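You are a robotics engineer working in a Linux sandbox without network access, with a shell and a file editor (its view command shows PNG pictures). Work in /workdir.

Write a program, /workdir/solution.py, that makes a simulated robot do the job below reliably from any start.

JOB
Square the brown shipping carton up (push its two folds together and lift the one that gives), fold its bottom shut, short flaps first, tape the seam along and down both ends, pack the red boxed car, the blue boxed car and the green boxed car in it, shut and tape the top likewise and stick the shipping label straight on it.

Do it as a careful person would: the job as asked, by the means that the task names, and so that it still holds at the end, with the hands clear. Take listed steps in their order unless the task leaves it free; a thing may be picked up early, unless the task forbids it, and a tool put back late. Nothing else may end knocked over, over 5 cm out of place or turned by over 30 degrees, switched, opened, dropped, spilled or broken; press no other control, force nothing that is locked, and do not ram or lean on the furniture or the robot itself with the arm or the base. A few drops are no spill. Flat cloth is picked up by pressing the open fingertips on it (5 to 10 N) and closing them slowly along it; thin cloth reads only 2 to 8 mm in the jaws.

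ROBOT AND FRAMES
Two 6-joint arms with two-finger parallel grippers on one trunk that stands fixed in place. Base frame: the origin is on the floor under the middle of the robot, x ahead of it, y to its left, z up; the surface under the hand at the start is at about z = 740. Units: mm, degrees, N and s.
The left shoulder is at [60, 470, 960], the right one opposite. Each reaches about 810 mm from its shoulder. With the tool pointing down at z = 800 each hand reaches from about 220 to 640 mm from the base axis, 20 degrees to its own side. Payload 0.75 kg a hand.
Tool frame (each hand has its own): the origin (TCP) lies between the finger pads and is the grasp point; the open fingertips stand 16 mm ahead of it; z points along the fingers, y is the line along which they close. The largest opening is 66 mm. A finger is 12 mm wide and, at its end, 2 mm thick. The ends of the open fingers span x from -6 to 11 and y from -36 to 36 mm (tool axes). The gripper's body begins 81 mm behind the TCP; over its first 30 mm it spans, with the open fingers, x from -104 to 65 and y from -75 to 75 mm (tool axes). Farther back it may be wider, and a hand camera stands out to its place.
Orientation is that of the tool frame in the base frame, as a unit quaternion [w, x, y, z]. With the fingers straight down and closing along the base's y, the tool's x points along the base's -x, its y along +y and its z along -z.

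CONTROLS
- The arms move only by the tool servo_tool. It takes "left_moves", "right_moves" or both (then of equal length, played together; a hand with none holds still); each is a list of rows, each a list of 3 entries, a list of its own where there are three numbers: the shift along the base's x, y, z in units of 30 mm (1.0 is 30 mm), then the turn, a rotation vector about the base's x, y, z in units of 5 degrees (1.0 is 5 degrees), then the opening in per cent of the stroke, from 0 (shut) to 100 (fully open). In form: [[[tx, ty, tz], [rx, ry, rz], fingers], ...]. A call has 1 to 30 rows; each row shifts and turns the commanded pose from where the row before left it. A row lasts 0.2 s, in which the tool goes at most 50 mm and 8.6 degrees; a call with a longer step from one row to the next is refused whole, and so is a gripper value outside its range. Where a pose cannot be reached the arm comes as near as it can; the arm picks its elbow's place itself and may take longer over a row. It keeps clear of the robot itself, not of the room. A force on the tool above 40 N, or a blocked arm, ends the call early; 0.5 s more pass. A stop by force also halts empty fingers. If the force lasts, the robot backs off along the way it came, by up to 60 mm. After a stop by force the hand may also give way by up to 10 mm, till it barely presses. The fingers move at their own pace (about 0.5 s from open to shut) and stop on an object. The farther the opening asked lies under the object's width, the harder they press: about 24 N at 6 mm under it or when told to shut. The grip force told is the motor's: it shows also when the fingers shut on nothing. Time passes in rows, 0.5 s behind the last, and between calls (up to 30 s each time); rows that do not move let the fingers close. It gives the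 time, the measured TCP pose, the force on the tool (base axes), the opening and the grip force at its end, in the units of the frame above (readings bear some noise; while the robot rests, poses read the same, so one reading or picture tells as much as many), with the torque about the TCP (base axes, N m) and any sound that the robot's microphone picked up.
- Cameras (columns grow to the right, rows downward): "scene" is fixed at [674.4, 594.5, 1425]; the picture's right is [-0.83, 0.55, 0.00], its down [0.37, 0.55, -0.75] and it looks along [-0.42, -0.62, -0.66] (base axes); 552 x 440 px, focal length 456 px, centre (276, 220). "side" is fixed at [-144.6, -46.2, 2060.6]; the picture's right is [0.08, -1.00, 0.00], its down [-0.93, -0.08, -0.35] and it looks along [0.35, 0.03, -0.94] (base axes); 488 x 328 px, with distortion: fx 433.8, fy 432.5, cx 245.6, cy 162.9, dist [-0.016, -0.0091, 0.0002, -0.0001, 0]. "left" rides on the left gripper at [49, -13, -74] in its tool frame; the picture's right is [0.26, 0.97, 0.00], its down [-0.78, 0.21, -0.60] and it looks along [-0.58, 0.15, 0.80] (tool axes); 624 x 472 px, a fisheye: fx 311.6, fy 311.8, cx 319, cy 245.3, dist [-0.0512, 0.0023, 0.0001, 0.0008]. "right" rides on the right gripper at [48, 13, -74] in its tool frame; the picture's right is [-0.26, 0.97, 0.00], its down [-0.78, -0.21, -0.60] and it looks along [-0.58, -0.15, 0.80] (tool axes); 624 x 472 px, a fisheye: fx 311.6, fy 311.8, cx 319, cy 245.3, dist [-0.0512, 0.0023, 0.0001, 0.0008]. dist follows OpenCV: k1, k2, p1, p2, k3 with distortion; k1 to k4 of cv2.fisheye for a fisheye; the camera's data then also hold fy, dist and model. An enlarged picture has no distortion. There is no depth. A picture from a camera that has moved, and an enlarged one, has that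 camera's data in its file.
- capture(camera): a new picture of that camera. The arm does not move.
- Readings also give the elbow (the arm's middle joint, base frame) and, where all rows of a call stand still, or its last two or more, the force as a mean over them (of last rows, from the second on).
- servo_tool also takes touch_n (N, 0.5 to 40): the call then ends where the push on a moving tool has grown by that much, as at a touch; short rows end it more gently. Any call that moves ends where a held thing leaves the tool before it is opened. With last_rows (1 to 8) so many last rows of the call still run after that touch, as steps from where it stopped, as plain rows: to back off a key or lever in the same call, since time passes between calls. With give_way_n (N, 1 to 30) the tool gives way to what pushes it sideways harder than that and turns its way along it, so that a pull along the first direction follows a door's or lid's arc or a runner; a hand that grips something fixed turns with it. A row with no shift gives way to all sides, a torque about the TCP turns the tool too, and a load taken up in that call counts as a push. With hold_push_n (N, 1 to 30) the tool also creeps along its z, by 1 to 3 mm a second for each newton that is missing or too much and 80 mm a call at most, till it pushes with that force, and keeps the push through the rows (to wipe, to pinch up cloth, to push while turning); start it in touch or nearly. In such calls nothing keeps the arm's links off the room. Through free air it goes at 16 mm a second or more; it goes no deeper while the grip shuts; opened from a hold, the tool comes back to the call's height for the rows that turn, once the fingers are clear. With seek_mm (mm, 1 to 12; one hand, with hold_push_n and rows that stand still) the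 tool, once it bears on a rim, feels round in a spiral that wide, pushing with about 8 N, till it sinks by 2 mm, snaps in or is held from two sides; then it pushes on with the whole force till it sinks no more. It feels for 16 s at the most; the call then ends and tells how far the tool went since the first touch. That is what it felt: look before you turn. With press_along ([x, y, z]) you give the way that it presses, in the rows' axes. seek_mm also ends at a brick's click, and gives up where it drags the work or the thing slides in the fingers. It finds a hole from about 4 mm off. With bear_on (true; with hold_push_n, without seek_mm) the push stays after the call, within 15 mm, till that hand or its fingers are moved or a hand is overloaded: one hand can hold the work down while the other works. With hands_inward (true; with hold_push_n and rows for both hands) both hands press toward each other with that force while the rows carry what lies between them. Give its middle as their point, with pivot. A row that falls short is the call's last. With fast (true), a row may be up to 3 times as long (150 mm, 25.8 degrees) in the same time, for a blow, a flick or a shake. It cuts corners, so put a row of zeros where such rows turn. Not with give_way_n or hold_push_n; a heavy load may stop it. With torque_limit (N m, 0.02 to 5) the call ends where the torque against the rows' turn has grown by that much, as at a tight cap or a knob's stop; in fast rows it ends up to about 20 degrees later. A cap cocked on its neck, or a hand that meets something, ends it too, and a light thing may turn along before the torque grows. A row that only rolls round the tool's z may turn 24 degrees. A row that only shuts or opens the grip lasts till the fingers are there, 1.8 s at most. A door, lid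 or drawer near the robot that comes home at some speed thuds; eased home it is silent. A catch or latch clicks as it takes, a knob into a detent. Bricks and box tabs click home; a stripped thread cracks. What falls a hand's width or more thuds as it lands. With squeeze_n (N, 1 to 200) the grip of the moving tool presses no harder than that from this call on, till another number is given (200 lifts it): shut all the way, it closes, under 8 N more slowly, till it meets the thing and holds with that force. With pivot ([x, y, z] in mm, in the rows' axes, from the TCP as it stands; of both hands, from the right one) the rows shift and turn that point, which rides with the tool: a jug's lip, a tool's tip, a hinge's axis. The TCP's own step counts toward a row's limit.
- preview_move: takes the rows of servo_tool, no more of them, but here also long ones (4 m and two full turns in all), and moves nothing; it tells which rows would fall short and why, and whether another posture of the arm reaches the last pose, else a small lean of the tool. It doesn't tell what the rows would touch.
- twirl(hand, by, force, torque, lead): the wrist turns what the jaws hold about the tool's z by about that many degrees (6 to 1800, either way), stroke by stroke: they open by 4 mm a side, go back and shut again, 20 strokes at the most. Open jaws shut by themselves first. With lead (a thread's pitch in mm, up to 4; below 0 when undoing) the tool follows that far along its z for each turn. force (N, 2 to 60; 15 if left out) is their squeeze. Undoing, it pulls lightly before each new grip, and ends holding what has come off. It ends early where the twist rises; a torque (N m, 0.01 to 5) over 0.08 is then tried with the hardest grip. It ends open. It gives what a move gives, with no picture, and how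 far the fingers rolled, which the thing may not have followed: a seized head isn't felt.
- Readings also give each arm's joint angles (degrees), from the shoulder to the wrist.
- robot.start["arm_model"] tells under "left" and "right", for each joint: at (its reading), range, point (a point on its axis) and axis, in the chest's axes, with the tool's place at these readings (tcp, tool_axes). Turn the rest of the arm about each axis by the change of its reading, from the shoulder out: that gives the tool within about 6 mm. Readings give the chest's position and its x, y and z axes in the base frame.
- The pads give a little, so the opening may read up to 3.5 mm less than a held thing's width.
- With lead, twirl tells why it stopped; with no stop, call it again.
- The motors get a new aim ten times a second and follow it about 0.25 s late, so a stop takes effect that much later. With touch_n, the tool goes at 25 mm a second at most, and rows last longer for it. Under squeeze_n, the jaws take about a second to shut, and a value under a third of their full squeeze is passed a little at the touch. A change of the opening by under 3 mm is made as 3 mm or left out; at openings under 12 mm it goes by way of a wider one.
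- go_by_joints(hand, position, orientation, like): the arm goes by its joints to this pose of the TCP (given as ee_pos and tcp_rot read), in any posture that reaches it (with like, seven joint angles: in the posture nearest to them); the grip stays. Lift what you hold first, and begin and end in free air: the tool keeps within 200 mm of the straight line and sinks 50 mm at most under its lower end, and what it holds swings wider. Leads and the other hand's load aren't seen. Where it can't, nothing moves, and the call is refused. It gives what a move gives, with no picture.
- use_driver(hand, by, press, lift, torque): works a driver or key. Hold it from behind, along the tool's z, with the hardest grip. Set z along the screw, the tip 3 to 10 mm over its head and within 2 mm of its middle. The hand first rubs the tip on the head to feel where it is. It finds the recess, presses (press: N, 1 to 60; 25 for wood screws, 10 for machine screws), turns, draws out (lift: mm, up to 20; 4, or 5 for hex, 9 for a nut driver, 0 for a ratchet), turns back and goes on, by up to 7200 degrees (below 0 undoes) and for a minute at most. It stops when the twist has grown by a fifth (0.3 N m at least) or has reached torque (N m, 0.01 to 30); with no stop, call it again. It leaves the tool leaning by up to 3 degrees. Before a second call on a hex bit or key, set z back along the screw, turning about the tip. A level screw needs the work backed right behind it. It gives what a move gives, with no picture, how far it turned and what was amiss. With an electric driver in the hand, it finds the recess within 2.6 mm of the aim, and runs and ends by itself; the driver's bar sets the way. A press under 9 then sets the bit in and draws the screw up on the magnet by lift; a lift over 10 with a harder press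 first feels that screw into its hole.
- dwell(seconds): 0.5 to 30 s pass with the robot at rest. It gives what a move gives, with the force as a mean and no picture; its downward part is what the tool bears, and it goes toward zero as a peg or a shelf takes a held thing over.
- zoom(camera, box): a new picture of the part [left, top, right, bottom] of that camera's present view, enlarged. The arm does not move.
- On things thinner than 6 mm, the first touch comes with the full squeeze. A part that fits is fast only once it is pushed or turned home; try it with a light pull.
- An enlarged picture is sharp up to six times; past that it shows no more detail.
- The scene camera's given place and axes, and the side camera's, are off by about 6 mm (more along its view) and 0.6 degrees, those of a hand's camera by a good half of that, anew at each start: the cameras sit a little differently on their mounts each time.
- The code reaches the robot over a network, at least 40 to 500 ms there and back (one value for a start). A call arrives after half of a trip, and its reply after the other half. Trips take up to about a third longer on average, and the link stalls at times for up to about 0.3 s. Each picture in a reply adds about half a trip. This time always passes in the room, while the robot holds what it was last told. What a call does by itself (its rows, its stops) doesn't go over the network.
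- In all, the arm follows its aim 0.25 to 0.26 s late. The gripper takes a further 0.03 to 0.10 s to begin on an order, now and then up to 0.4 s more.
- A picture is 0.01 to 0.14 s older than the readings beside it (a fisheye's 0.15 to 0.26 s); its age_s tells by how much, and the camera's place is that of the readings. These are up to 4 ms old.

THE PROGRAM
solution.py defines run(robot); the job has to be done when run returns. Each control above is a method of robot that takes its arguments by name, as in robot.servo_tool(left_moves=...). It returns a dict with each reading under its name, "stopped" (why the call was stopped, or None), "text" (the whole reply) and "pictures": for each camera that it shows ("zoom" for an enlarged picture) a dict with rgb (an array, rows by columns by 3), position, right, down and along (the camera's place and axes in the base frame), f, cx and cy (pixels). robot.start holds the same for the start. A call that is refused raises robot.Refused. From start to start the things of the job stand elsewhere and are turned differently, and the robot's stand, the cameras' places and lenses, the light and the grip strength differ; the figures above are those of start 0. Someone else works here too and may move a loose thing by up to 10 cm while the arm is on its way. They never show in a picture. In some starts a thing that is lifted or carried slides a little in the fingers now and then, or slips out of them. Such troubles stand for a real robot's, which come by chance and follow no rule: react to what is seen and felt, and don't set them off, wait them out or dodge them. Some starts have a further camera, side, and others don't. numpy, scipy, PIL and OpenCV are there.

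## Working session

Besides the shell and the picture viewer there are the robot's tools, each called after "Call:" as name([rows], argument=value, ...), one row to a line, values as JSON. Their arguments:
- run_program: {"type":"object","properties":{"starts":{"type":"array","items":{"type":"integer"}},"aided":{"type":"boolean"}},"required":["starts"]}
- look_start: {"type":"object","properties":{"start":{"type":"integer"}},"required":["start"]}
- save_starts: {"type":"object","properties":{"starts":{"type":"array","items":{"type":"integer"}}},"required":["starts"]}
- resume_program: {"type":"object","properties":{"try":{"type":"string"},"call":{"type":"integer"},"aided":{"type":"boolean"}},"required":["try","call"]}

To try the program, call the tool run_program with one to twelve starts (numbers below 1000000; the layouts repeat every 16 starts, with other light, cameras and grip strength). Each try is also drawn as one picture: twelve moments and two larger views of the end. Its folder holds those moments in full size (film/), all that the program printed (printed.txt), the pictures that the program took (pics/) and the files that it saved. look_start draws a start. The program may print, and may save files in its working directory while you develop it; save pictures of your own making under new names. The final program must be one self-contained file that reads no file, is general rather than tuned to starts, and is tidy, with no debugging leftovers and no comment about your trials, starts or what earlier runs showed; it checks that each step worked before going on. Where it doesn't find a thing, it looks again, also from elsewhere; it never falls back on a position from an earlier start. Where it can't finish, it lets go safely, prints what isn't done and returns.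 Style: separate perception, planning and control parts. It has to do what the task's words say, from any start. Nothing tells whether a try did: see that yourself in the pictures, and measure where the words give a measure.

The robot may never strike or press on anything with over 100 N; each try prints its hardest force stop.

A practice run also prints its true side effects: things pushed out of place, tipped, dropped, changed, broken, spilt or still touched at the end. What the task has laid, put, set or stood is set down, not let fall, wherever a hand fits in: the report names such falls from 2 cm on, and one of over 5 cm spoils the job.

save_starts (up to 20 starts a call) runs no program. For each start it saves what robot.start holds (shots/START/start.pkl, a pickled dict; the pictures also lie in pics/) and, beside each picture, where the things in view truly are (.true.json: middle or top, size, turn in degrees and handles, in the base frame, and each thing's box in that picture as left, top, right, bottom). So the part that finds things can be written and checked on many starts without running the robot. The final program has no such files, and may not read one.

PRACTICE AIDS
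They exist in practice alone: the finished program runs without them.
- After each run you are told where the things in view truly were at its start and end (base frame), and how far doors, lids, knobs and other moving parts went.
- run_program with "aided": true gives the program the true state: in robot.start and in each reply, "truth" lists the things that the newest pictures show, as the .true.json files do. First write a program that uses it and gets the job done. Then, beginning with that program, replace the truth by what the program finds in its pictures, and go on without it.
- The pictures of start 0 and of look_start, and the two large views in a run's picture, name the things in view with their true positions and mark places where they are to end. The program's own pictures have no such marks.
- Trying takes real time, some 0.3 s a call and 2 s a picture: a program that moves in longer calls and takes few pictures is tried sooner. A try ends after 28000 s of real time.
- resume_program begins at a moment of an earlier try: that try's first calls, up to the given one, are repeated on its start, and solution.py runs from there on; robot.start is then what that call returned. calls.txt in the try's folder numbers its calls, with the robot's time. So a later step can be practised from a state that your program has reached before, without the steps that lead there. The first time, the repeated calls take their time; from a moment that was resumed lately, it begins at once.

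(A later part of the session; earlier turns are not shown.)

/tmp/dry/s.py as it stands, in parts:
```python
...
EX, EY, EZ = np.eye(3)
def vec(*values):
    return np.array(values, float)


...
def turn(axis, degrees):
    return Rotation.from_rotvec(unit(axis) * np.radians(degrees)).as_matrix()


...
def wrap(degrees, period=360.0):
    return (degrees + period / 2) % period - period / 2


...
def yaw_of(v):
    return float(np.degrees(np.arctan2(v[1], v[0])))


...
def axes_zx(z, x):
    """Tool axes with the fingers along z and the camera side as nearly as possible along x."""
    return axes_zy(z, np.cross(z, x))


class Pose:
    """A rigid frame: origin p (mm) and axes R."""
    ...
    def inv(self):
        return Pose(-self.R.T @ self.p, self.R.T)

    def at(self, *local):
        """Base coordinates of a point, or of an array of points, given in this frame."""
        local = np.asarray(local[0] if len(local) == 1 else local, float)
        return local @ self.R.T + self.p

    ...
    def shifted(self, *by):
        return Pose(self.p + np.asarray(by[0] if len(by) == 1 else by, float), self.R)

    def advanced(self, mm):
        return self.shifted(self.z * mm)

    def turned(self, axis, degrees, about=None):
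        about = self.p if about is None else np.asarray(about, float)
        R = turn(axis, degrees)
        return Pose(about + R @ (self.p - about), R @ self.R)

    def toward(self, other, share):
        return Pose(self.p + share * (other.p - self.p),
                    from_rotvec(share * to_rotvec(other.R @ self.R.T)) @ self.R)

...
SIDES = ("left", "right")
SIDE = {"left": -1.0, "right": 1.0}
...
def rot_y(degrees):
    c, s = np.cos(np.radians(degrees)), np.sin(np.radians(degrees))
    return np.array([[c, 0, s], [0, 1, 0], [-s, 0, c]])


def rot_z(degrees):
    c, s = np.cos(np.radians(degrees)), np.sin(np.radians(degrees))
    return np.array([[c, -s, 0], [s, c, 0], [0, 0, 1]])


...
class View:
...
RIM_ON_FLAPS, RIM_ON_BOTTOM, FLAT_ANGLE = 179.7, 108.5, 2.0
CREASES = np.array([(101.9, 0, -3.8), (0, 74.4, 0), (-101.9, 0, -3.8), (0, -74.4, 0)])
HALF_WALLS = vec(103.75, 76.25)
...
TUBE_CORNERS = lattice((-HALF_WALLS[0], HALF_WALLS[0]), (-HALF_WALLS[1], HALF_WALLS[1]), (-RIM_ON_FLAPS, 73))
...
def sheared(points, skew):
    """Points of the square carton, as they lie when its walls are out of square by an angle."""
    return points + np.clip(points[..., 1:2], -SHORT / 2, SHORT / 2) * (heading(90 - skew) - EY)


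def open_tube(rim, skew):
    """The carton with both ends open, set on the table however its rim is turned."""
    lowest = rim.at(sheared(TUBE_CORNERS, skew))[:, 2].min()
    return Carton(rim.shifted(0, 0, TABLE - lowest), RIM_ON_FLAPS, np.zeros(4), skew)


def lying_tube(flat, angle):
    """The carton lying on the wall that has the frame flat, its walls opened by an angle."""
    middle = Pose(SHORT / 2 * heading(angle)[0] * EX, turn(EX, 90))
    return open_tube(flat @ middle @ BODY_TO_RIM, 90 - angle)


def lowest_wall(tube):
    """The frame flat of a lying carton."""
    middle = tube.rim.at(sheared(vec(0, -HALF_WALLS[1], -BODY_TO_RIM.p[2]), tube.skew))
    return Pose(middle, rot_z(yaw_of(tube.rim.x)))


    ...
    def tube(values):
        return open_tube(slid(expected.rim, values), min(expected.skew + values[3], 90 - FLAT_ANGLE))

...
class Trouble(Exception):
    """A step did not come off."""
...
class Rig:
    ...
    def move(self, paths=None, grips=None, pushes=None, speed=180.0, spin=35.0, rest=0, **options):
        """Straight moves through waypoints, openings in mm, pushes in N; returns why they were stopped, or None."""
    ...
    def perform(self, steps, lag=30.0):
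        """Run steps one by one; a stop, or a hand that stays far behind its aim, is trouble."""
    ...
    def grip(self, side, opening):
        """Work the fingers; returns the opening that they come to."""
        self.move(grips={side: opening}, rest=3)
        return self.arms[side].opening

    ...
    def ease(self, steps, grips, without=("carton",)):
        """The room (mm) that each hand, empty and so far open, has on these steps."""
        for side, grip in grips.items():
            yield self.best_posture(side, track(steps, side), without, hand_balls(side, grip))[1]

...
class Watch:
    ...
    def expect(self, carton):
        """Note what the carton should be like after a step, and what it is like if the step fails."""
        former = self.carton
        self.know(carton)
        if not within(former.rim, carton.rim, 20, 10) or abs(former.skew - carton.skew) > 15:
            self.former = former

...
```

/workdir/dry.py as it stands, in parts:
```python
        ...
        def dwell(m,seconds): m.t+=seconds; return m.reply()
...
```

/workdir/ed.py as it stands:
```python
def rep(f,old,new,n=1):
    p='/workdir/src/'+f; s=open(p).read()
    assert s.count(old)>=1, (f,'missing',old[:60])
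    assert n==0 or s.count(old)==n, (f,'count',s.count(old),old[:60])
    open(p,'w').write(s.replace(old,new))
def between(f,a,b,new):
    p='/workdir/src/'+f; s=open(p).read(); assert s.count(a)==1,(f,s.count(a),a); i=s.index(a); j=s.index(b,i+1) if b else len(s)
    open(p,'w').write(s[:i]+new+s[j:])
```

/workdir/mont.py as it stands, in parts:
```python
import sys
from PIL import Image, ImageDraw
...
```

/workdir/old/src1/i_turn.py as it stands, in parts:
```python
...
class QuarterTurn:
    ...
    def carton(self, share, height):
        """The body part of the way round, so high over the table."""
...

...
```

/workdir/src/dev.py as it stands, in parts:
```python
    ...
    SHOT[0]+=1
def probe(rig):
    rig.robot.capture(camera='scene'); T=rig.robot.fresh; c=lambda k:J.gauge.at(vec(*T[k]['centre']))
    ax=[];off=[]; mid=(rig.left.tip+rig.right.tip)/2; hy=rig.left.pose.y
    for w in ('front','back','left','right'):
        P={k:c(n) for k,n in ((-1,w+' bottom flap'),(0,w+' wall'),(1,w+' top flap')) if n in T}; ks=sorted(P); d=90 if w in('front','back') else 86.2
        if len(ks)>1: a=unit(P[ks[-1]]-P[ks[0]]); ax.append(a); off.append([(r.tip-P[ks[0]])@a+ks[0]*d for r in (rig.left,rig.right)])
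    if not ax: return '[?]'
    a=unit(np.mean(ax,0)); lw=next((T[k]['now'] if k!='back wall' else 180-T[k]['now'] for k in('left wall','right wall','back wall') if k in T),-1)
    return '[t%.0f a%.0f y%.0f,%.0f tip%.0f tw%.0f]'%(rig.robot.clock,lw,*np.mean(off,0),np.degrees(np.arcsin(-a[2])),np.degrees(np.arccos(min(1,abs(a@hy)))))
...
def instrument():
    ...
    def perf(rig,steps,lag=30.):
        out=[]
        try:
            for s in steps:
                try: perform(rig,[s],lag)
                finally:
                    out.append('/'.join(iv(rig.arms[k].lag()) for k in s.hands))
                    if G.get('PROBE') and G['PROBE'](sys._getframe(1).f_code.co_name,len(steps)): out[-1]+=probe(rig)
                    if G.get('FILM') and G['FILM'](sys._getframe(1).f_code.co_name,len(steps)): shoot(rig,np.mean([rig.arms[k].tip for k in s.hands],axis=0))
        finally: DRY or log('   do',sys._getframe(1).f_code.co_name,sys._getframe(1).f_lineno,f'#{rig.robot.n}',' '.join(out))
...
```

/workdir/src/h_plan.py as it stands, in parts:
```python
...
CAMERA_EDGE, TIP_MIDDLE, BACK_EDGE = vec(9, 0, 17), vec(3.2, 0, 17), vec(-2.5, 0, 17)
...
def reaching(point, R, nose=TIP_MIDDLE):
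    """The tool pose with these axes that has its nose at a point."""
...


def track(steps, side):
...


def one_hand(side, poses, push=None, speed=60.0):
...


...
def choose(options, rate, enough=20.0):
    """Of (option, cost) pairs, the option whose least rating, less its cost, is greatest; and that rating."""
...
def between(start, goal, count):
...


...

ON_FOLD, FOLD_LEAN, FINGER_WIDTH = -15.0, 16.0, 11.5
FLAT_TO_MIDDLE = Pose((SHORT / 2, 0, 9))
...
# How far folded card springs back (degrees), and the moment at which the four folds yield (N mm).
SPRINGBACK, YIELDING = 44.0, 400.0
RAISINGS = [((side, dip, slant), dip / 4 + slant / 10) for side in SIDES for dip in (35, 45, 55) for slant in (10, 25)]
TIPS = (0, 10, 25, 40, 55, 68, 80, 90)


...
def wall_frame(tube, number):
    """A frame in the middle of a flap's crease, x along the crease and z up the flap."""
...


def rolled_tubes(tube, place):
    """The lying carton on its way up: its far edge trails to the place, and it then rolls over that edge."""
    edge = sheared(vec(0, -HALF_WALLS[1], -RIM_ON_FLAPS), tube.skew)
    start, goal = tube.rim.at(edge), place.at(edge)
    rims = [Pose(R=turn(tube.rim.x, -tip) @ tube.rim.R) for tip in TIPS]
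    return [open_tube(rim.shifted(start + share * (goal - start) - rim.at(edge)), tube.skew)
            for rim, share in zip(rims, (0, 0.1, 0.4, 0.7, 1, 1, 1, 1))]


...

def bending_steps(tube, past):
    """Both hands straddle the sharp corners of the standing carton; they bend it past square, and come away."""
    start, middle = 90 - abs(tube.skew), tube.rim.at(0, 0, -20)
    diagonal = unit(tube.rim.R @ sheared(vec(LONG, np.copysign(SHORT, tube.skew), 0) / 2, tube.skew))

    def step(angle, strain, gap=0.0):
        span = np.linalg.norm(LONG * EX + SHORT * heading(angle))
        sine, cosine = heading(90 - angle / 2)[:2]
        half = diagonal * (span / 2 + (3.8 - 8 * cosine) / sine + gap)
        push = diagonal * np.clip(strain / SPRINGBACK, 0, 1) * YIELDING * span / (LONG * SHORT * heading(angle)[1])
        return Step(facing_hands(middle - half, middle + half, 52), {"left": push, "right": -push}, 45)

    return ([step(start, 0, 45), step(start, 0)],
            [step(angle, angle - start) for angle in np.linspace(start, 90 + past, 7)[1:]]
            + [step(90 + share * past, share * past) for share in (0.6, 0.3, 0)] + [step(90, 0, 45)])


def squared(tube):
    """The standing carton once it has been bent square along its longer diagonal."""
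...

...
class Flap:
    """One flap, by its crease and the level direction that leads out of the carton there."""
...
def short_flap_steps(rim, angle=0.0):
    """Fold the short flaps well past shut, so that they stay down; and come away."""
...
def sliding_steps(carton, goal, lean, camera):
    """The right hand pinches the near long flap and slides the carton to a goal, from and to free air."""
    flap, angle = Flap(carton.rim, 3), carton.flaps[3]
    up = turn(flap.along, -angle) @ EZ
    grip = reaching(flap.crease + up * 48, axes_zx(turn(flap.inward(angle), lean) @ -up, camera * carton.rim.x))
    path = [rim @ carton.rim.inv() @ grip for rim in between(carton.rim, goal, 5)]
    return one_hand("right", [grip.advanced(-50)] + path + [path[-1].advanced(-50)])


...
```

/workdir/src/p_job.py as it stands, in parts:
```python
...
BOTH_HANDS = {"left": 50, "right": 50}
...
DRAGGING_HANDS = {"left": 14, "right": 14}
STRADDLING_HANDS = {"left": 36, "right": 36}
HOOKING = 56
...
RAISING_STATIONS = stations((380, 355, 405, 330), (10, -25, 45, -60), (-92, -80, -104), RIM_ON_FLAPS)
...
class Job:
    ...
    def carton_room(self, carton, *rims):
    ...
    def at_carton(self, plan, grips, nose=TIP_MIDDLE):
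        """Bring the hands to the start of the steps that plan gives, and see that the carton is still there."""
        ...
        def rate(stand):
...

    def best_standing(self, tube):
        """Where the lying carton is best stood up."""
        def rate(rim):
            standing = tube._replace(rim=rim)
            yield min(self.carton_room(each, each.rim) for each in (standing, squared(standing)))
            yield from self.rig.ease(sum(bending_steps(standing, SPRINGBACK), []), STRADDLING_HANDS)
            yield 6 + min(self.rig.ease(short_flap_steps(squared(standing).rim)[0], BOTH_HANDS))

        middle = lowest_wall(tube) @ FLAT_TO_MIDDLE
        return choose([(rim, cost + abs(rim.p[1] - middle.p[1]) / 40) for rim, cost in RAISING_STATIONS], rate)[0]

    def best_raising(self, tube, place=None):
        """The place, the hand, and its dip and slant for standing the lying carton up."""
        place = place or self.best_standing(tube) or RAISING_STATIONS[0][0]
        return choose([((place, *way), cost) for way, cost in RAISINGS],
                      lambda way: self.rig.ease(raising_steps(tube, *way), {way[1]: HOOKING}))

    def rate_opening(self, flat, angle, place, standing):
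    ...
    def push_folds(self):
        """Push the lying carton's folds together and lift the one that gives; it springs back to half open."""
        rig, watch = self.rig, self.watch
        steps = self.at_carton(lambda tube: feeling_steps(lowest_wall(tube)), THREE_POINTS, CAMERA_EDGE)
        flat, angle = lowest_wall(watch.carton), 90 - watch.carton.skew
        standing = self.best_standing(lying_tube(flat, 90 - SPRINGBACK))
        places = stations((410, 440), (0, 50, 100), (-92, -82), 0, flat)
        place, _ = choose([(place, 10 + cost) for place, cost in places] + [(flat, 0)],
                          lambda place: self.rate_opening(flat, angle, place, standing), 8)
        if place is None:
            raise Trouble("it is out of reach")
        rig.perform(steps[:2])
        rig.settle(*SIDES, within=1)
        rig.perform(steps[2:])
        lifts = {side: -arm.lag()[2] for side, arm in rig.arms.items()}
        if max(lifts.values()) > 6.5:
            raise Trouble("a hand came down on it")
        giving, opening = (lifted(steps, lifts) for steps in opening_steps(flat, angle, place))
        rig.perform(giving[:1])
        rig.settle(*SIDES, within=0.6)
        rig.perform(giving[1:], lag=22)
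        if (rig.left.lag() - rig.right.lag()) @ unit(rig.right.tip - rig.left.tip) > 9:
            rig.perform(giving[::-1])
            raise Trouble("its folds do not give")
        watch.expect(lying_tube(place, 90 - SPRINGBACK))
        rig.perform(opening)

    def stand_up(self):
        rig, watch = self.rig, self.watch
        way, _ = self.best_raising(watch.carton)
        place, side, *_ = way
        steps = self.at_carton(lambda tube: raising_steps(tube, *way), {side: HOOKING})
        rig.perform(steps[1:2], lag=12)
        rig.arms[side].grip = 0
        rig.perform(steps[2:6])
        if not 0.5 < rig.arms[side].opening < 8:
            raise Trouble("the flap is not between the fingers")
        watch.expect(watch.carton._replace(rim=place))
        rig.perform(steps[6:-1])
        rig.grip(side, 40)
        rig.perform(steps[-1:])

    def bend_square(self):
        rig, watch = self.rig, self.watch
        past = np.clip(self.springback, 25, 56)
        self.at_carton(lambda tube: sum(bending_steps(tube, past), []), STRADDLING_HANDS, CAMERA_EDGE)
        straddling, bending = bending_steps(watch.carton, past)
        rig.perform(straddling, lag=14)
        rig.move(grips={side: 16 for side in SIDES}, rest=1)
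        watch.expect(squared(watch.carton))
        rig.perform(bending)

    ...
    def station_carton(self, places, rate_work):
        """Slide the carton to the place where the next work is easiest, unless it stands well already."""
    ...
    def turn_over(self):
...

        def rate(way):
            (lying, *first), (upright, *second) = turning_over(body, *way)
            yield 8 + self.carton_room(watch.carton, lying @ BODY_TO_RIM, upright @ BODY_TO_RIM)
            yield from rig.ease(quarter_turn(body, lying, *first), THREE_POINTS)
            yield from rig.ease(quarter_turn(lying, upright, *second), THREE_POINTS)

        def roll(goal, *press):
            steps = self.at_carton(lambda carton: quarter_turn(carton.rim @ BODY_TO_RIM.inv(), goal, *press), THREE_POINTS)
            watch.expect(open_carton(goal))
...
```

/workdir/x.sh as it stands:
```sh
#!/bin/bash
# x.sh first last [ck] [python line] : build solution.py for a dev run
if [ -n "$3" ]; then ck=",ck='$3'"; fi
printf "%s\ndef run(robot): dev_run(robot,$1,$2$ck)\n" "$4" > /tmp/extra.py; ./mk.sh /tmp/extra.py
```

View /workdir/m.png

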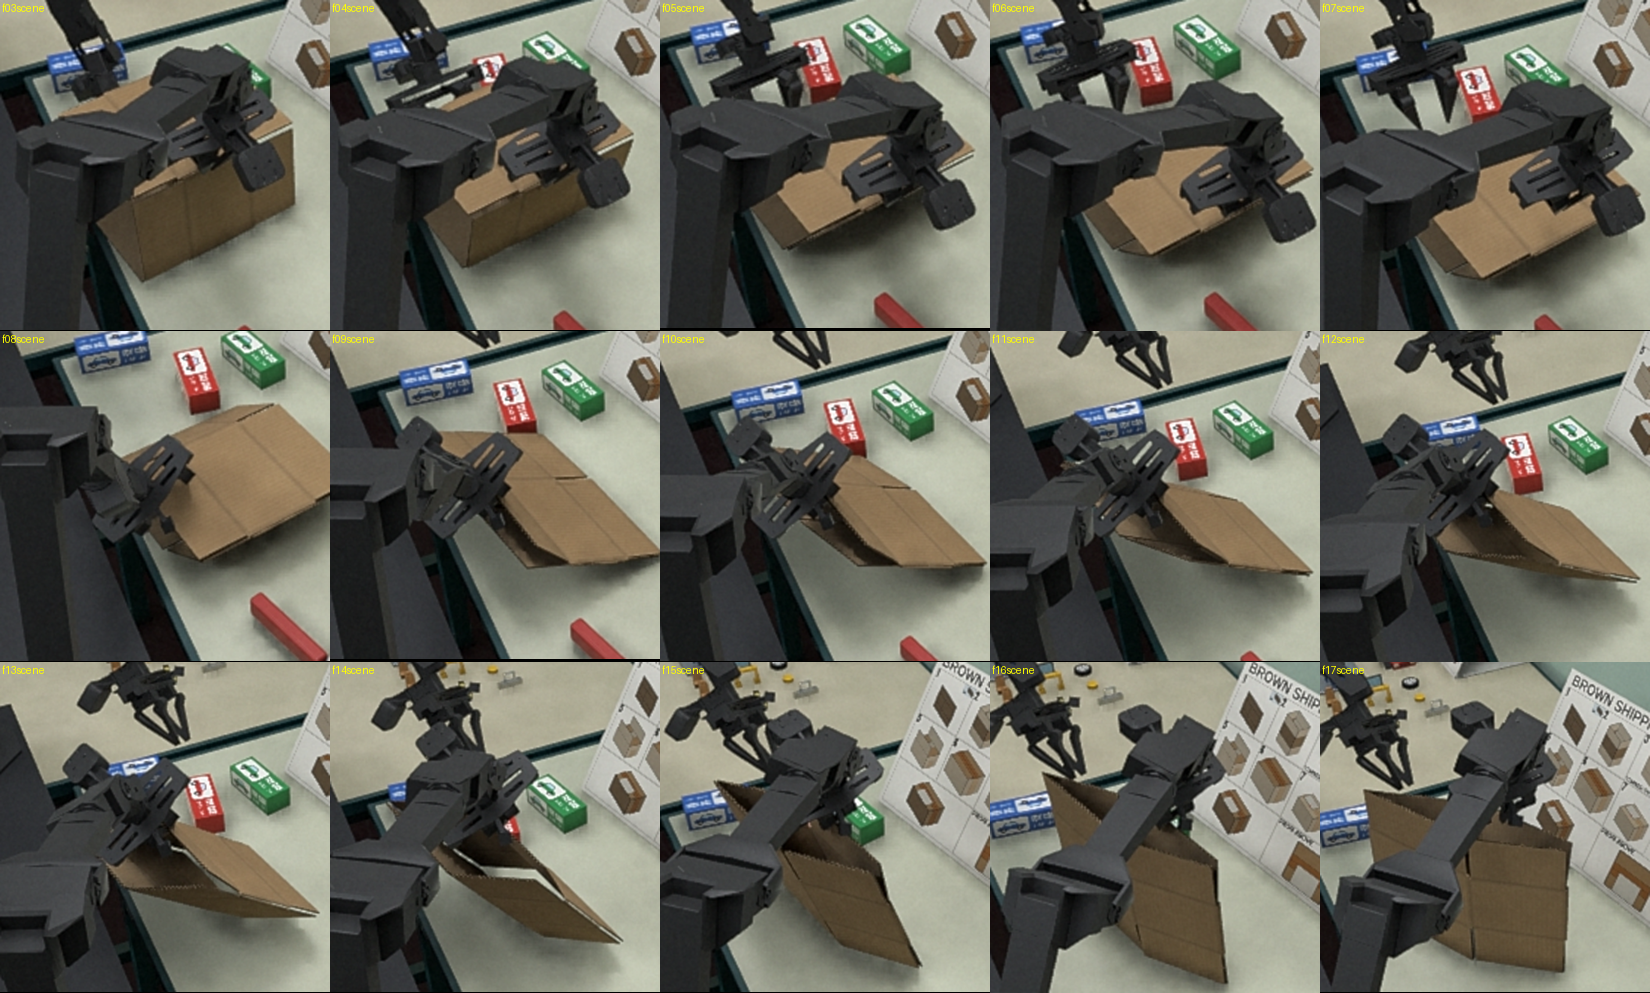

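```bash
cd /workdir && cat > /tmp/e.py <<'EOF'
from ed import *
between('h_plan.py','def rolled_tubes(','def bending_steps(','''def rolled(tube, place, tip, share):
    """The lying carton on its way up, tipped over its far edge, which has trailed a share of the way to a place."""
    edge = sheared(vec(0, -HALF_WALLS[1], -RIM_ON_FLAPS), tube.skew)
    swing = wrap(yaw_of(place.x) - yaw_of(tube.rim.x))
    R = rot_z(share * swing) @ turn(tube.rim.x, -tip) @ tube.rim.R
    return open_tube(Pose((1 - share) * tube.rim.at(edge) + share * place.at(edge) - R @ edge, R), tube.skew)


def raising_steps(tube, place, side, dip, slant):
    """A dipping hand hooks the lying carton's upper flap and lifts; it pinches the flap and stands the carton up."""
    pinch = reaching(vec(45, 0, 42), axes_zx(rot_y(-SIDE[side] * slant) @ -EZ, -SIDE[side] * EX))
    hooking = [wall_frame(rolled(tube, place, tip, 0), 1)
               @ pinch.shifted(0, -20, 0).turned(EX, askew, about=74 * EZ)
               for tip, askew in ((0, dip), (6, dip - 12), (16, dip / 2), (32, 0))]
    carrying = [wall_frame(rolled(tube, place, tip, share), 1) @ pinch
                for tip, share in ((32, 0), (45, 0.35), (58, 0.7), (70, 1), (81, 1), (90, 1))]
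    return (one_hand(side, [hooking[0].advanced(-50)] + hooking, speed=40),
            one_hand(side, carrying + [carrying[-1].advanced(-50)]))


''')
rep('h_plan.py','TIPS = (0, 10, 25, 40, 55, 68, 80, 90)\n','')
rep('h_plan.py','''    flap, angle = Flap(carton.rim, 3), carton.flaps[3]
''','''    flap, angle = Flap(carton.rim @ Pose(sheared(CREASES[3], carton.skew) - CREASES[3]), 3), carton.flaps[3]
''')
rep('p_job.py','lambda way: self.rig.ease(raising_steps(tube, *way), {way[1]: HOOKING}))','lambda way: self.rig.ease(sum(raising_steps(tube, *way), []), {way[1]: HOOKING}))')
between('p_job.py','        steps = self.at_carton(lambda tube: raising_steps(','    def bend_square(','''        self.at_carton(lambda tube: sum(raising_steps(tube, *way), []), {side: HOOKING})
        hooking, carrying = raising_steps(watch.carton, *way)
        rig.perform(hooking, lag=12)
        rig.arms[side].grip = 0
        rig.perform(carrying[:1])
        if not 0.5 < rig.grip(side, 0) < 8:
            raise Trouble("the flap is not between the fingers")
        watch.expect(watch.carton._replace(rim=place))
        rig.perform(carrying[1:-1])
        rig.grip(side, 40)
        rig.perform(carrying[-1:])

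''')
between('p_job.py','    def best_standing(','    def best_raising(','''    def rate_standing(self, tube, rim):
        standing = tube._replace(rim=rim)
        yield min(self.carton_room(each, each.rim) for each in (standing, squared(standing)))
        yield from self.rig.ease(sum(bending_steps(standing, SPRINGBACK), []), STRADDLING_HANDS)
        yield 6 + min(self.rig.ease(short_flap_steps(squared(standing).rim)[0], BOTH_HANDS))

    def best_standing(self, tube):
        """Where the lying carton is best stood up."""
        middle = lowest_wall(tube) @ FLAT_TO_MIDDLE
        return choose([(rim, cost + abs(rim.p[1] - middle.p[1]) / 40) for rim, cost in RAISING_STATIONS],
                      partial(self.rate_standing, tube))[0]

''')
rep('p_job.py','''        past = np.clip(self.springback, 25, 56)
''','''        past = np.clip(self.springback, 25, 56)
        self.station_carton(RAISING_STATIONS, lambda rim: self.rate_standing(watch.carton, rim))
''')
rep('p_job.py','''        rig.perform(opening)
''','''        rig.perform(opening[:4])
        rig.dwell(20)
        rig.perform(opening[4:])
''')
rep('dev.py','def probe(rig):','''def angle(rig):
    rig.robot.capture(camera='scene'); T=rig.robot.fresh
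    return '[t%.0f a%.0f f%s]'%(rig.robot.clock,next((T[k]['now'] if k!='back wall' else 180-T[k]['now'] for k in('left wall','right wall','back wall') if k in T),-1),T.get('back bottom flap',{}).get('now'))
def probe(rig):''')
rep('dev.py','out[-1]+=probe(rig)','out[-1]+=angle(rig)')
EOF
PYTHONPATH=. python3 /tmp/e.py; LAST=2 python3 dry.py 3 -c | cut -c1-250;  ./x.sh 2 2 093 "FILM=lambda who,n: who in('stand_up','bend_square'); PROBE=lambda who,n: who in('stand_up','bend_square') or who=='push_folds' and n==4"
```

```text
3 188s cpu14 (380,-399,740)-74:20 (385,-50,749)-82:9 (375,22,740)-82:8 [(380,-25,920)-92:left:55:25]:9 (380,-25,920)-92:20
```

Call:
resume_program(try="093_start3", call=68, aided=true)

```text
start 3: the program ran to its end; ended at 579 s after 303 calls; force stops 0; side effects: none; picture: runs/101_start3/film.png
truly, at the start (base frame, mm): red boxed car middle [436.0, 219.0, 761.0], turned -98.0 degrees; brown shipping carton inside top [392.0, 34.0, 816.0], turned -105.0 degrees; blue boxed car middle [334.0, 365.0, 761.0], turned 173.0 degrees; green boxed car middle [546.0, 235.0, 761.0], turned -79.0 degrees; shipping label middle [598.0, -407.0, 815.0], turned -60.0 degrees; brown shipping carton back bottom flap middle [313.0, -95.0, 751.0], turned to 0.0 degrees (shut 90.0, open 0.0); brown shipping carton right bottom flap middle [309.0, -122.0, 744.0], turned to -0.0 degrees (shut 90.0, open 0.0); brown shipping carton back wall middle [399.0, -119.0, 751.0], turned to 178.0 degrees (shut 90.0, open 0.0); brown shipping carton right wall middle [392.0, -145.0, 744.0], turned to 2.0 degrees (shut 90.0, open 0.0); brown shipping carton back top flap middle [486.0, -143.0, 751.0], turned to 0.0 degrees (shut 90.0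, open 0.0); brown shipping carton right top flap middle [475.0, -168.0, 744.0], turned to -0.0 degrees (shut 90.0, open 0.0); brown shipping carton left bottom flap middle [362.0, 71.0, 748.0], turned to 0.0 degrees (shut 90.0, open 0.0); brown shipping carton front bottom flap middle [351.0, 45.0, 742.0], turned to 0.0 degrees (shut 90.0, open 0.0); brown shipping carton left wall middle [445.0, 48.0, 748.0], turned to 2.0 degrees (shut 90.0, open 0.0); brown shipping carton front top flap middle [525.0, -3.0, 742.0], turned to 0.0 degrees (shut 90.0, open 0.0); brown shipping carton left top flap middle [528.0, 25.0, 748.0], turned to 0.0 degrees (shut 90.0, open 0.0)
truly, at the end (base frame, mm): brown shipping carton middle [371.0, -43.0, 866.0], turned -62.0 degrees; red boxed car middle [436.0, 219.0, 761.0], turned -98.0 degrees; brown shipping carton inside top [437.0, -9.0, 914.0], turned -62.0 degrees; blue boxed car middle [334.0, 365.0, 761.0], turned 173.0 degrees; green boxed car middle [546.0, 235.0, 761.0], turned -79.0 degrees; shipping label middle [598.0, -407.0, 815.0], turned -60.0 degrees; brown shipping carton left bottom flap middle [399.0, 36.0, 953.0], turned to -0.5 degrees (shut 90.0, open 0.0); brown shipping carton front bottom flap middle [371.0, -43.0, 957.0], turned to 0.1 degrees (shut 90.0, open 0.0); brown shipping carton right bottom flap middle [490.0, -146.0, 953.0], turned to -1.4 degrees (shut 90.0, open 0.0); brown shipping carton back bottom flap middle [518.0, -66.0, 957.0], turned to -0.7 degrees (shut 90.0, open 0.0); brown shipping carton left wall middle [399.0, 36.0, 866.0], turned to 52.6 degrees (shut 90.0, open 0.0); brown shipping carton right wall middle [491.0, -145.0, 866.0], turned to 52.6 degrees (shut 90.0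, open 0.0); brown shipping carton back wall middle [518.0, -66.0, 866.0], turned to 127.4 degrees (shut 90.0, open 0.0); brown shipping carton left top flap middle [399.0, 36.0, 780.0], turned to -1.1 degrees (shut 90.0, open 0.0); brown shipping carton front top flap middle [372.0, -43.0, 776.0], turned to 1.2 degrees (shut 90.0, open 0.0); brown shipping carton right top flap middle [490.0, -145.0, 780.0], turned to 0.0 degrees (shut 90.0, open 0.0)
truly, parts that move: brown shipping carton back bottom flap turns from 90 (shut) to 0 (open) degrees: 0 at the start, -5.3 to 1.4 on the way, -0.7 at the end; brown shipping carton right bottom flap turns from 90 (shut) to 0 (open) degrees: -0 at the start, -2.1 to -0 on the way, -1.4 at the end; brown shipping carton back wall turns from 90 (shut) to 0 (open) degrees: 178 at the start, 85.2 to 178 on the way, 127.4 at the end; brown shipping carton right wall turns from 90 (shut) to 0 (open) degrees: 2 at the start, 2 to 94.8 on the way, 52.6 at the end; brown shipping carton back top flap turns from 90 (shut) to 0 (open) degrees: 0 at the start, 0 to 1.2 on the way, 1.2 at the end; brown shipping carton right top flap turns from 90 (shut) to 0 (open) degrees: -0 at the start, -0 to -0 on the way, 0 at the end; brown shipping carton left bottom flap turns from 90 (shut) to 0 (open) degrees: 0 at the start, -0.6 to 0.1 on the way, -0.5 at the end; brown shipping carton front bottom flap turns from 90 (shut) to 0 (open) degrees: 0 at the start, -0.1 to 0.3 on the way, 0.1 at the end
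```

```bash
cd /workdir && d=runs/$(ls runs | tail -1); cut -c1-420 $d/log.txt | sed -n '10,60p'; python3 mont.py m.png 6 280 $d/f[0-9][0-9]scene.png
```

```text
   do push_folds 2304 #98 (1,-1,-1)/(2,0,-2) (1,-1,-1)/(2,0,-2)
   do push_folds 2309 #99 (0,1,-1)/(3,1,2)
   do push_folds 2311 #106 (-2,-3,0)/(-2,2,0) (-2,0,0)/(-3,0,-1) (-2,1,0)/(-5,1,-2) (-1,1,0)/(-4,1,-2) (-1,1,0)/(-3,1,-2) (-1,1,0)/(-3,1,-2)
   do push_folds 2316 #114 (-1,0,0)/(-3,1,-1)[t216 a46 f0.0] (-1,0,0)/(-1,-2,-3)[t218 a63 f0.0] (-1,0,-1)/(-1,-1,-2)[t221 a78 f0.0] (-1,0,-1)/(1,-4,-2)[t223 a94 f0.0]
   do push_folds 2318 #123 (-1,1,-1)/(0,-3,-3)[t247 a74 f0.0] (0,-1,0)/(-3,0,-2)[t250 a51 f0.0] (0,1,0)/(1,-2,0)[t252 a48 f0.0] (1,0,1)/(0,0,1)[t254 a48 f0.0]
  carton 0125l,0127r (331,-37,798)-80 d (-3,0,3) (0,0,0,0) skew41 a0.78 | lw=48.2 err(-1,-51) 1
  chose best_raising [(380,-25,920)-92 left 55 25] 9
  chose best_raising [(380,-25,920)-92 left 55 25] 9
  fit carton_stayed card 0130l (335,-35,798)-82 d [ 4.   2.1 -1.8] a0.82 
   do stand_up 2326 #140 (1,1,1)[t274 a48 f0.0] (0,1,0)[t277 a47 f0.0] (0,1,2)[t279 a47 f0.0] (1,1,3)[t282 a48 f-0.3] (0,-1,3)[t285 a48 f-0.3]
   do stand_up 2328 #142 (2,2,-2)[t287 a48 f-1.6]
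   grip left 0 2.3
   do stand_up 2332 #153 (-2,1,2)[t291 a46 f-4.5] (-2,0,0)[t293 a40 f-4.8] (-2,0,-1)[t295 a30 f-5.3] (0,2,-9)[t298 a25 f-1.4] (0,5,-17)[t300 a22 f1.4]
   grip left 40 40.3
   do stand_up 2334 #156 (-1,1,1)[t304 a37 f1.4]
  carton 0158l,0160r (407,-14,920)-99 d (-23,11,0) (0,0,0,0) skew54 a0.85 | bbf=1.4 ftf=3 ltf=-1.4 lw=37.1 err(-38,-55) 0
  chose best_place (380,-25,920)-92 20
  fit carton_stayed card 0165r (411,-12,920)-98 d [4.  2.6 0.8] a0.66 
   do slide 2372 #166 (0,-1,-3)
   grip right 0 2.3
   do slide 2376 #171 (-1,-2,1) (0,-1,1) (-1,-1,1) (0,-1,1)
   grip right 40 40.3
   do slide 2379 #173 (0,-1,2)
  carton 0175l,0177r (390,-16,920)-92 d (10,9,0) (0,0,0,0) skew50 a0.71 | bbf=1.4 ftf=1.5 ltf=-1.4 lw=42.8 err(-25,-51) -0
  chose best_place (390,-16,920)-92 14
  fit carton_stayed card 0183l,0184r (389,-17,920)-92 d [-0.9 -1.3  0.4] a0.85 
   do bend_square 2342 #188 (0,0,0)/(1,1,1)[t358 a43 f1.4] (1,0,2)/(0,1,-1)[t360 a43 f1.4]
    ! 194 servo_tool stopped in row 3 (left hand): the held thing left the tool; the commanded pose is now the measured one []
  TROUBLE 194 stopped in row 3 (left hand): the held thing left the tool; the commanded pose is now the measured one @ run:2914 square_up:2228 bend_square:2345 perf:2836 perform:1679
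   do bend_square 2345 #195 (-2,-2,1)/(-4,4,-1)[t364 a45 f1.4] (-4,-2,1)/(-7,6,-2)[t366 a61 f1.4] (0,0,0)/(0,0,0)[t368 a90 f1.3]
  carton 0199l,0201r (390,-15,920)-98 d (0,1,0) (0,0,0,0) skew33 a0.79 | bbf=1.3 ftf=1 ltf=-1.3 lw=57.8 err(-18,-36) 0
  chose best_place (390,-15,920)-98 20
  fit carton_stayed card 0207l,0208r (392,-16,920)-98 d [ 1.9 -0.8  0.3] a0.72 
   do bend_square 2342 #212 (0,-1,-1)/(0,0,1)[t390 a58 f1.3] (1,1,-2)/(0,-1,0)[t392 a58 f1.3]
    ! 216 servo_tool stopped in row 3 (left hand): the held thing left the tool; the commanded pose is now the measured one []
  TROUBLE 216 stopped in row 3 (left hand): the held thing left the tool; the commanded pose is now the measured one @ run:2914 square_up:2228 bend_square:2345 perf:2836 perform:1679
   do bend_square 2345 #217 (-3,-3,-1)/(-9,7,-1)[t397 a58 f1.3] (0,0,0)/(0,0,0)[t400 a86 f1.2]
  carton 0221l,0223r (388,-13,920)-97 d (-2,3,0) (0,0,0,0) skew31 a0.78 | bbf=1.2 btf=1 ftf=1 ltf=-1.3 lw=59.2 err(-16,-36) -0
  chose best_place (388,-13,920)-97 20
  fit carton_stayed card 0228l,0229r (390,-13,920)-97 d [ 2.1 -0.8  0.6] a0.66 
   do bend_square 2342 #233 (0,0,0)/(1,0,1)[t419 a59 f1.2] (0,0,0)/(2,-1,1)[t422 a59 f1.2]
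    ! 237 servo_tool stopped in row 3 (left hand): the held thing left the tool; the commanded pose is now the measured one []
  TROUBLE 237 stopped in row 3 (left hand): the held thing left the tool; the commanded pose is now the measured one @ run:2914 square_up:2228 bend_square:2345 perf:2836 perform:1679
   do bend_square 2345 #238 (-4,-4,0)/(-7,8,0)[t425 a57 f1.2] (0,0,0)/(0,0,0)[t427 a87 f1.2]
  carton 0242l,0244r (409,-33,920)-84 d (-28,-21,0) (0,0,0,0) skew36 a0.48 | btf=1 ltf=-1.2 lw=52.9 rbf=-1.2 err(-11,-44) -0
  carton 0242l,0244r (410,-34,920)-84 d (-28,29,0) (0,0,0,0) skew36 a0.51 | btf=1 ltf=-1.2 lw=52.9 rbf=-1.2 err(-11,-44) -0
  carton 0242l,0244r,0246l,0248r (410,-35,920)-84 d (-28,-22,0) (0,0,0,0) skew36 a0.63 | btf=1 ltf=-1.2 lw=52.9 rbf=-1.2 err(-10,-45) -0
  chose best_place (410,-35,920)-84 13
  fit carton_stayed card 0254l,0255r (410,-33,920)-84 d [-0.1  1.5 -0.3] a0.46 
   do bend_square 2342 #259 (0,-1,1)/(-1,-1,-3)[t462 a53 f0.0] (-1,2,0)/(1,-1,0)[t465 a53 f0.0]
    ! 263 servo_tool stopped in row 3 (right hand): the held thing left the tool; the commanded pose is now the measured one []
```

```bash
cd /workdir && cat > /tmp/e.py <<'EOF'
from ed import *
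between('h_plan.py','def rolled(','def bending_steps(','''def tipped(tube, tip):
    """The lying carton, tipped up over its far edge."""
    edge = tube.rim.at(sheared(vec(0, -HALF_WALLS[1], -RIM_ON_FLAPS), tube.skew))
    return tube._replace(rim=tube.rim.turned(tube.rim.x, -tip, about=edge))


def raising_steps(tube, place, side, dip, slant):
    """A dipping hand hooks the lying carton's upper flap and lifts; it pinches the flap and hangs the carton upright."""
    pinch = reaching(vec(45, 0, 42), axes_zx(rot_y(-SIDE[side] * slant) @ -EZ, -SIDE[side] * EX))
    hooking = [wall_frame(tipped(tube, tip), 1) @ pinch.shifted(0, -20, 0).turned(EX, askew, about=74 * EZ)
               for tip, askew in ((0, dip), (6, dip - 12), (16, dip / 2), (32, 0))]
    first = wall_frame(tipped(tube, 32), 1) @ pinch
    last = wall_frame(tube._replace(rim=place), 1) @ pinch.turned(EX, -HANG, about=np.zeros(3))
    carrying = [first.toward(last, share).shifted(0, 0, lift) for share, lift in ((0, 0), (0.2, 45), (0.6, 60), (1, 30), (1, 0))]
    return (one_hand(side, [hooking[0].advanced(-50)] + hooking, speed=40),
            one_hand(side, carrying + [last.advanced(-50)]))


''')
rep('h_plan.py','SPRINGBACK, YIELDING = 44.0, 400.0\n','SPRINGBACK, YIELDING = 44.0, 400.0\nHANG = 7.0\n')
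rep('h_plan.py','(3.8 - 8 * cosine)','(3.8 - STRADDLE / 2 * cosine)')
rep('h_plan.py','ON_FOLD, FOLD_LEAN, FINGER_WIDTH = -15.0, 16.0, 11.5','ON_FOLD, FOLD_LEAN, FINGER_WIDTH, STRADDLE = -15.0, 16.0, 11.5, 24.0')
rep('p_job.py','STRADDLING_HANDS = {"left": 36, "right": 36}','STRADDLING_HANDS = {"left": STRADDLE, "right": STRADDLE}')
rep('p_job.py','''        rig.move(grips={side: 16 for side in SIDES}, rest=1)
''','')
EOF
PYTHONPATH=. python3 /tmp/e.py; python3 - <<'EOF'
from tl import *
t=lying_tube(Pose((376,0,740),rot_z(-90)),48); P=Pose((380,-45,919.7),rot_z(-92))
a,b=raising_steps(t,P,'right',45,10); pinch=wall_frame(tipped(t,32),1).inv()@track(b,'right')[0]; rel=track(b,'right')[0].inv()@tipped(t,32).rim
for p in track(a+b,'right'): C=(p@rel).at(sheared(TUBE_CORNERS,t.skew)); print(p.at(TIP_MIDDLE).round(),p.z.round(2),'low',C[:,2].min().round()-740,'far',C[:,0].max().round())
EOF
LAST=2 python3 dry.py 3 -c | cut -c1-250;  ./x.sh 2 2 093 "FILM=lambda who,n: who in('stand_up','bend_square'); PROBE=lambda who,n: who in('stand_up','bend_square')"
```

```text
[251. -61. 880.] [ 0.7  0.2 -0.7] low -97.0 far 409.0
[285. -52. 845.] [ 0.7  0.2 -0.7] low -132.0 far 444.0
[299. -52. 875.] [ 0.8  0.2 -0.6] low -93.0 far 473.0
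[327. -52. 915.] [ 0.8  0.2 -0.6] low -52.0 far 502.0
[385. -52. 971.] [ 0.8  0.2 -0.5] low 17.0 far 574.0
[374. -52. 954.] [ 0.8  0.2 -0.5] low 0.0 far 563.0
[386. -52. 999.] [ 0.7  0.2 -0.7] low 26.0 far 552.0
[ 409.  -51. 1017.] [ 0.5  0.2 -0.9] low 28.0 far 514.0
[431. -50. 991.] [ 0.1  0.2 -1. ] low 18.0 far 461.0
[431. -50. 961.] [ 0.1  0.2 -1. ] low -12.0 far 461.0
[ 424.  -59. 1010.] [ 0.1  0.2 -1. ] low 36.0 far 455.0
3 182s cpu16 (380,-399,740)-74:20 (385,-50,749)-82:11 (385,-50,749)-82:12 (375,22,740)-82:8 [(380,-25,920)-92:right:55:10]:17 (380,-25,920)-92:20
```

```bash
cd /workdir && cat > /tmp/e.py <<'EOF'
from ed import *
rep('h_plan.py','HANG = 7.0\n','')
rep('h_plan.py','''    first = wall_frame(tipped(tube, 32), 1) @ pinch
    last = wall_frame(tube._replace(rim=place), 1) @ pinch.turned(EX, -HANG, about=np.zeros(3))
''','''    first, last = (wall_frame(each, 1) @ pinch for each in (tipped(tube, 32), tube._replace(rim=place)))
''')
rep('p_job.py','''        place = place or self.best_standing(tube) or RAISING_STATIONS[0][0]
        return choose([((place, *way), cost) for way, cost in RAISINGS],
                      lambda way: self.rig.ease(sum(raising_steps(tube, *way), []), {way[1]: HOOKING}))
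''','''        def rate(way):
            yield room
            yield from self.rig.ease(sum(raising_steps(tube, *way), []), {way[1]: HOOKING})

        place = place or self.best_standing(tube) or RAISING_STATIONS[0][0]
        room = 12 + self.carton_room(tube, tipped(tube, 32).rim)
        return choose([((place, *way), cost) for way, cost in RAISINGS], rate)
''')
EOF
PYTHONPATH=. python3 /tmp/e.py; ./x.sh 2 2 093 "FILM=lambda who,n: who in('stand_up','bend_square'); PROBE=lambda who,n: who in('stand_up','bend_square')"
```

```text
(no output)
```

Call:
resume_program(try="093_start3", call=68, aided=true)

```text
start 3: the program ran to its end; ended at 542 s after 295 calls; force stops 0; side effects: none; picture: runs/102_start3/film.png
truly, at the start (base frame, mm): red boxed car middle [436.0, 219.0, 761.0], turned -98.0 degrees; brown shipping carton inside top [392.0, 34.0, 816.0], turned -105.0 degrees; blue boxed car middle [334.0, 365.0, 761.0], turned 173.0 degrees; green boxed car middle [546.0, 235.0, 761.0], turned -79.0 degrees; shipping label middle [598.0, -407.0, 815.0], turned -60.0 degrees; brown shipping carton back bottom flap middle [313.0, -95.0, 751.0], turned to 0.0 degrees (shut 90.0, open 0.0); brown shipping carton right bottom flap middle [309.0, -122.0, 744.0], turned to -0.0 degrees (shut 90.0, open 0.0); brown shipping carton back wall middle [399.0, -119.0, 751.0], turned to 178.0 degrees (shut 90.0, open 0.0); brown shipping carton right wall middle [392.0, -145.0, 744.0], turned to 2.0 degrees (shut 90.0, open 0.0); brown shipping carton back top flap middle [486.0, -143.0, 751.0], turned to 0.0 degrees (shut 90.0, open 0.0); brown shipping carton right top flap middle [475.0, -168.0, 744.0], turned to -0.0 degrees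 (shut 90.0, open 0.0); brown shipping carton left bottom flap middle [362.0, 71.0, 748.0], turned to 0.0 degrees (shut 90.0, open 0.0); brown shipping carton front bottom flap middle [351.0, 45.0, 742.0], turned to 0.0 degrees (shut 90.0, open 0.0); brown shipping carton left wall middle [445.0, 48.0, 748.0], turned to 2.0 degrees (shut 90.0, open 0.0); brown shipping carton front top flap middle [525.0, -3.0, 742.0], turned to 0.0 degrees (shut 90.0, open 0.0); brown shipping carton left top flap middle [528.0, 25.0, 748.0], turned to 0.0 degrees (shut 90.0, open 0.0)
truly, at the end (base frame, mm): brown shipping carton middle [308.0, -5.0, 866.0], turned -109.0 degrees; red boxed car middle [436.0, 219.0, 761.0], turned -98.0 degrees; brown shipping carton inside top [378.0, -28.0, 914.0], turned -109.0 degrees; blue boxed car middle [334.0, 365.0, 761.0], turned 173.0 degrees; green boxed car middle [546.0, 235.0, 761.0], turned -79.0 degrees; shipping label middle [598.0, -407.0, 815.0], turned -60.0 degrees; brown shipping carton right bottom flap middle [347.0, -121.0, 953.0], turned to 0.1 degrees (shut 90.0, open 0.0); brown shipping carton left bottom flap middle [411.0, 72.0, 953.0], turned to 0.2 degrees (shut 90.0, open 0.0); brown shipping carton back bottom flap middle [450.0, -45.0, 957.0], turned to 1.0 degrees (shut 90.0, open 0.0); brown shipping carton front bottom flap middle [308.0, -5.0, 957.0], turned to 0.1 degrees (shut 90.0, open 0.0); brown shipping carton left wall middle [411.0, 72.0, 866.0], turned to 92.7 degrees (shut 90.0, open 0.0); brown shipping carton right wall middle [347.0, -121.0, 866.0], turned to 92.7 degrees (shut 90.0, open 0.0); brown shipping carton back wall middle [451.0, -45.0, 866.0], turned to 87.3 degrees (shut 90.0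, open 0.0); brown shipping carton left top flap middle [411.0, 72.0, 780.0], turned to -0.1 degrees (shut 90.0, open 0.0); brown shipping carton right top flap middle [347.0, -121.0, 780.0], turned to 0.0 degrees (shut 90.0, open 0.0); brown shipping carton front top flap middle [308.0, -5.0, 776.0], turned to 0.2 degrees (shut 90.0, open 0.0)
truly, parts that move: brown shipping carton back bottom flap turns from 90 (shut) to 0 (open) degrees: 0 at the start, -1.8 to 2.8 on the way, 1 at the end; brown shipping carton right bottom flap turns from 90 (shut) to 0 (open) degrees: -0 at the start, -0 to 0.1 on the way, 0.1 at the end; brown shipping carton back wall turns from 90 (shut) to 0 (open) degrees: 178 at the start, 45 to 178 on the way, 87.3 at the end; brown shipping carton right wall turns from 90 (shut) to 0 (open) degrees: 2 at the start, 2 to 135 on the way, 92.7 at the end; brown shipping carton back top flap turns from 90 (shut) to 0 (open) degrees: 0 at the start, 0 to 1.3 on the way, 0.9 at the end; brown shipping carton right top flap turns from 90 (shut) to 0 (open) degrees: -0 at the start, -0 to -0 on the way, 0 at the end; brown shipping carton left bottom flap turns from 90 (shut) to 0 (open) degrees: 0 at the start, 0 to 0.2 on the way, 0.2 at the end; brown shipping carton front bottom flap turns from 90 (shut) to 0 (open) degrees: 0 at the start, 0 to 0.1 on the way, 0.1 at the end
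```

```bash
cd /workdir && d=runs/$(ls runs | tail -1); cut -c1-520 $d/log.txt | sed -n '15,45p'; python3 mont.py m.png 6 280 $(ls $d/f[0-9][0-9]scene.png | head -24)
```

```text
  chose drag_flat_carton (385,-50,749)-82 8
  fit carton_stayed card 0119l,0120r (341,-74,746)-77 d [-0.9  2.7  0.5] a0.85 
   do drag_flat_carton 2289 #130 (0,1,0)/(2,2,3) (-1,1,-4)/(0,2,-4) (-1,1,-3)/(-1,1,-4) (-1,1,-3)/(-1,1,-4) (-3,-2,-1)/(-3,-2,-5) (-5,-2,-1)/(-4,-1,-6) (-5,-3,-1)/(-4,-2,-6) (-5,-3,-1)/(-4,-2,-5) (-2,3,-2)/(-5,-2,-5) (1,1,1)/(-1,0,1)
  carton 0132l,0134r (335,-50,746)-82 d (3,7,0) (0,0,0,0) skew88 a0.89 | lw=2 err(2,-69) 1
  chose drag_flat_carton (389,-47,749)-82 13
  fit carton_stayed card 0140l,0141r (336,-52,746)-82 d [-0.5  2.6  0.3] a0.56 
  chose push_folds (379,24,740)-82 8
   do push_folds 2303 #143 (-1,1,-2)/(-2,-1,-1) (0,-1,0)/(0,0,-1)
   do push_folds 2305 #148 (0,0,-1)/(1,1,-2) (0,0,-1)/(0,1,-2)
   do push_folds 2310 #149 (1,0,-1)/(-1,1,0)
   do push_folds 2312 #158 (-1,-2,0)/(2,4,1) (-2,0,0)/(2,1,0) (-1,2,0)/(1,3,2) (-1,1,0)/(0,2,0) (-1,1,0)/(0,2,-1) (-1,0,0)/(-2,2,0)
   do push_folds 2317 #162 (-1,0,0)/(-2,2,-1) (-1,0,0)/(-1,0,-2) (-1,0,-1)/(-1,-1,-2) (-1,0,-1)/(1,-3,-2)
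   do push_folds 2319 #167 (-1,0,0)/(-1,-2,-2) (0,-1,0)/(-2,0,-2) (1,0,2)/(-1,0,0) (2,1,2)/(0,1,1)
  carton 0169l,0171r (332,-32,798)-81 d (-1,1,2) (0,0,0,0) skew41 a0.78 | lw=47.7 err(-1,-51) 2
  chose best_raising [(380,-25,920)-92 right 55 25] 16
  chose best_raising [(380,-25,920)-92 right 55 25] 16
  fit carton_stayed card 0176r (336,-33,798)-82 d [ 3.4 -0.5 -1.1] a0.77 
   do stand_up 2327 #186 (0,-1,1)[t347 a48 f0.0] (-1,1,2)[t350 a44 f0.2] (0,-1,2)[t352 a45 f0.0] (0,0,4)[t355 a45 f-0.0] (0,0,2)[t358 a47 f-0.1]
   do stand_up 2329 #188 (0,-1,-1)[t360 a47 f-1.8]
   grip right 0 2.3
   do stand_up 2333 #197 (0,0,4)[t364 a53 f-1.2] (0,1,3)[t367 a53 f-1.1] (-2,1,1)[t369 a53 f-1.1] (-9,3,-16)[t372 a53 f2.8]
   grip right 40 40.3
   do stand_up 2335 #200 (-1,0,0)[t376 a53 f1.1]
  carton 0202l,0204r (372,-31,920)-93 d (-8,-6,0) (0,0,0,0) skew39 a0.73 | bbf=1.1 btf=1.3 ftf=1.5 lw=52.6 err(-19,-44) -0
  chose best_place (372,-31,920)-93 20
  fit carton_stayed card 0207l,0208r (374,-31,920)-93 d [1.9 0.1 0.3] a0.74 
   do bend_square 2343 #212 (-1,0,1)/(0,0,0)[t394 a53 f1.1] (0,-1,1)/(-2,1,1)[t397 a53 f1.1]
    ! 215 servo_tool stopped in row 2 (right hand): the held thing left the tool; the commanded pose is now the measured one []
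  TROUBLE 215 stopped in row 2 (right hand): the held thing left the tool; the commanded pose is now the measured one @ run:2914 square_up:2225 bend_square:2345 perf:2836 perform:1676
   do bend_square 2345 #216 (-2,-2,1)/(-3,3,1)[t399 a57 f1.1] (0,0,0)/(0,0,0)[t402 a78 f1.1]
  carton 0220l,0222r (373,-32,920)-96 d (1,-1,0) (0,0,0,0) skew31 a0.77 | bbf=1.1 btf=1.3 lw=61.6 err(-14,-36) 1
```

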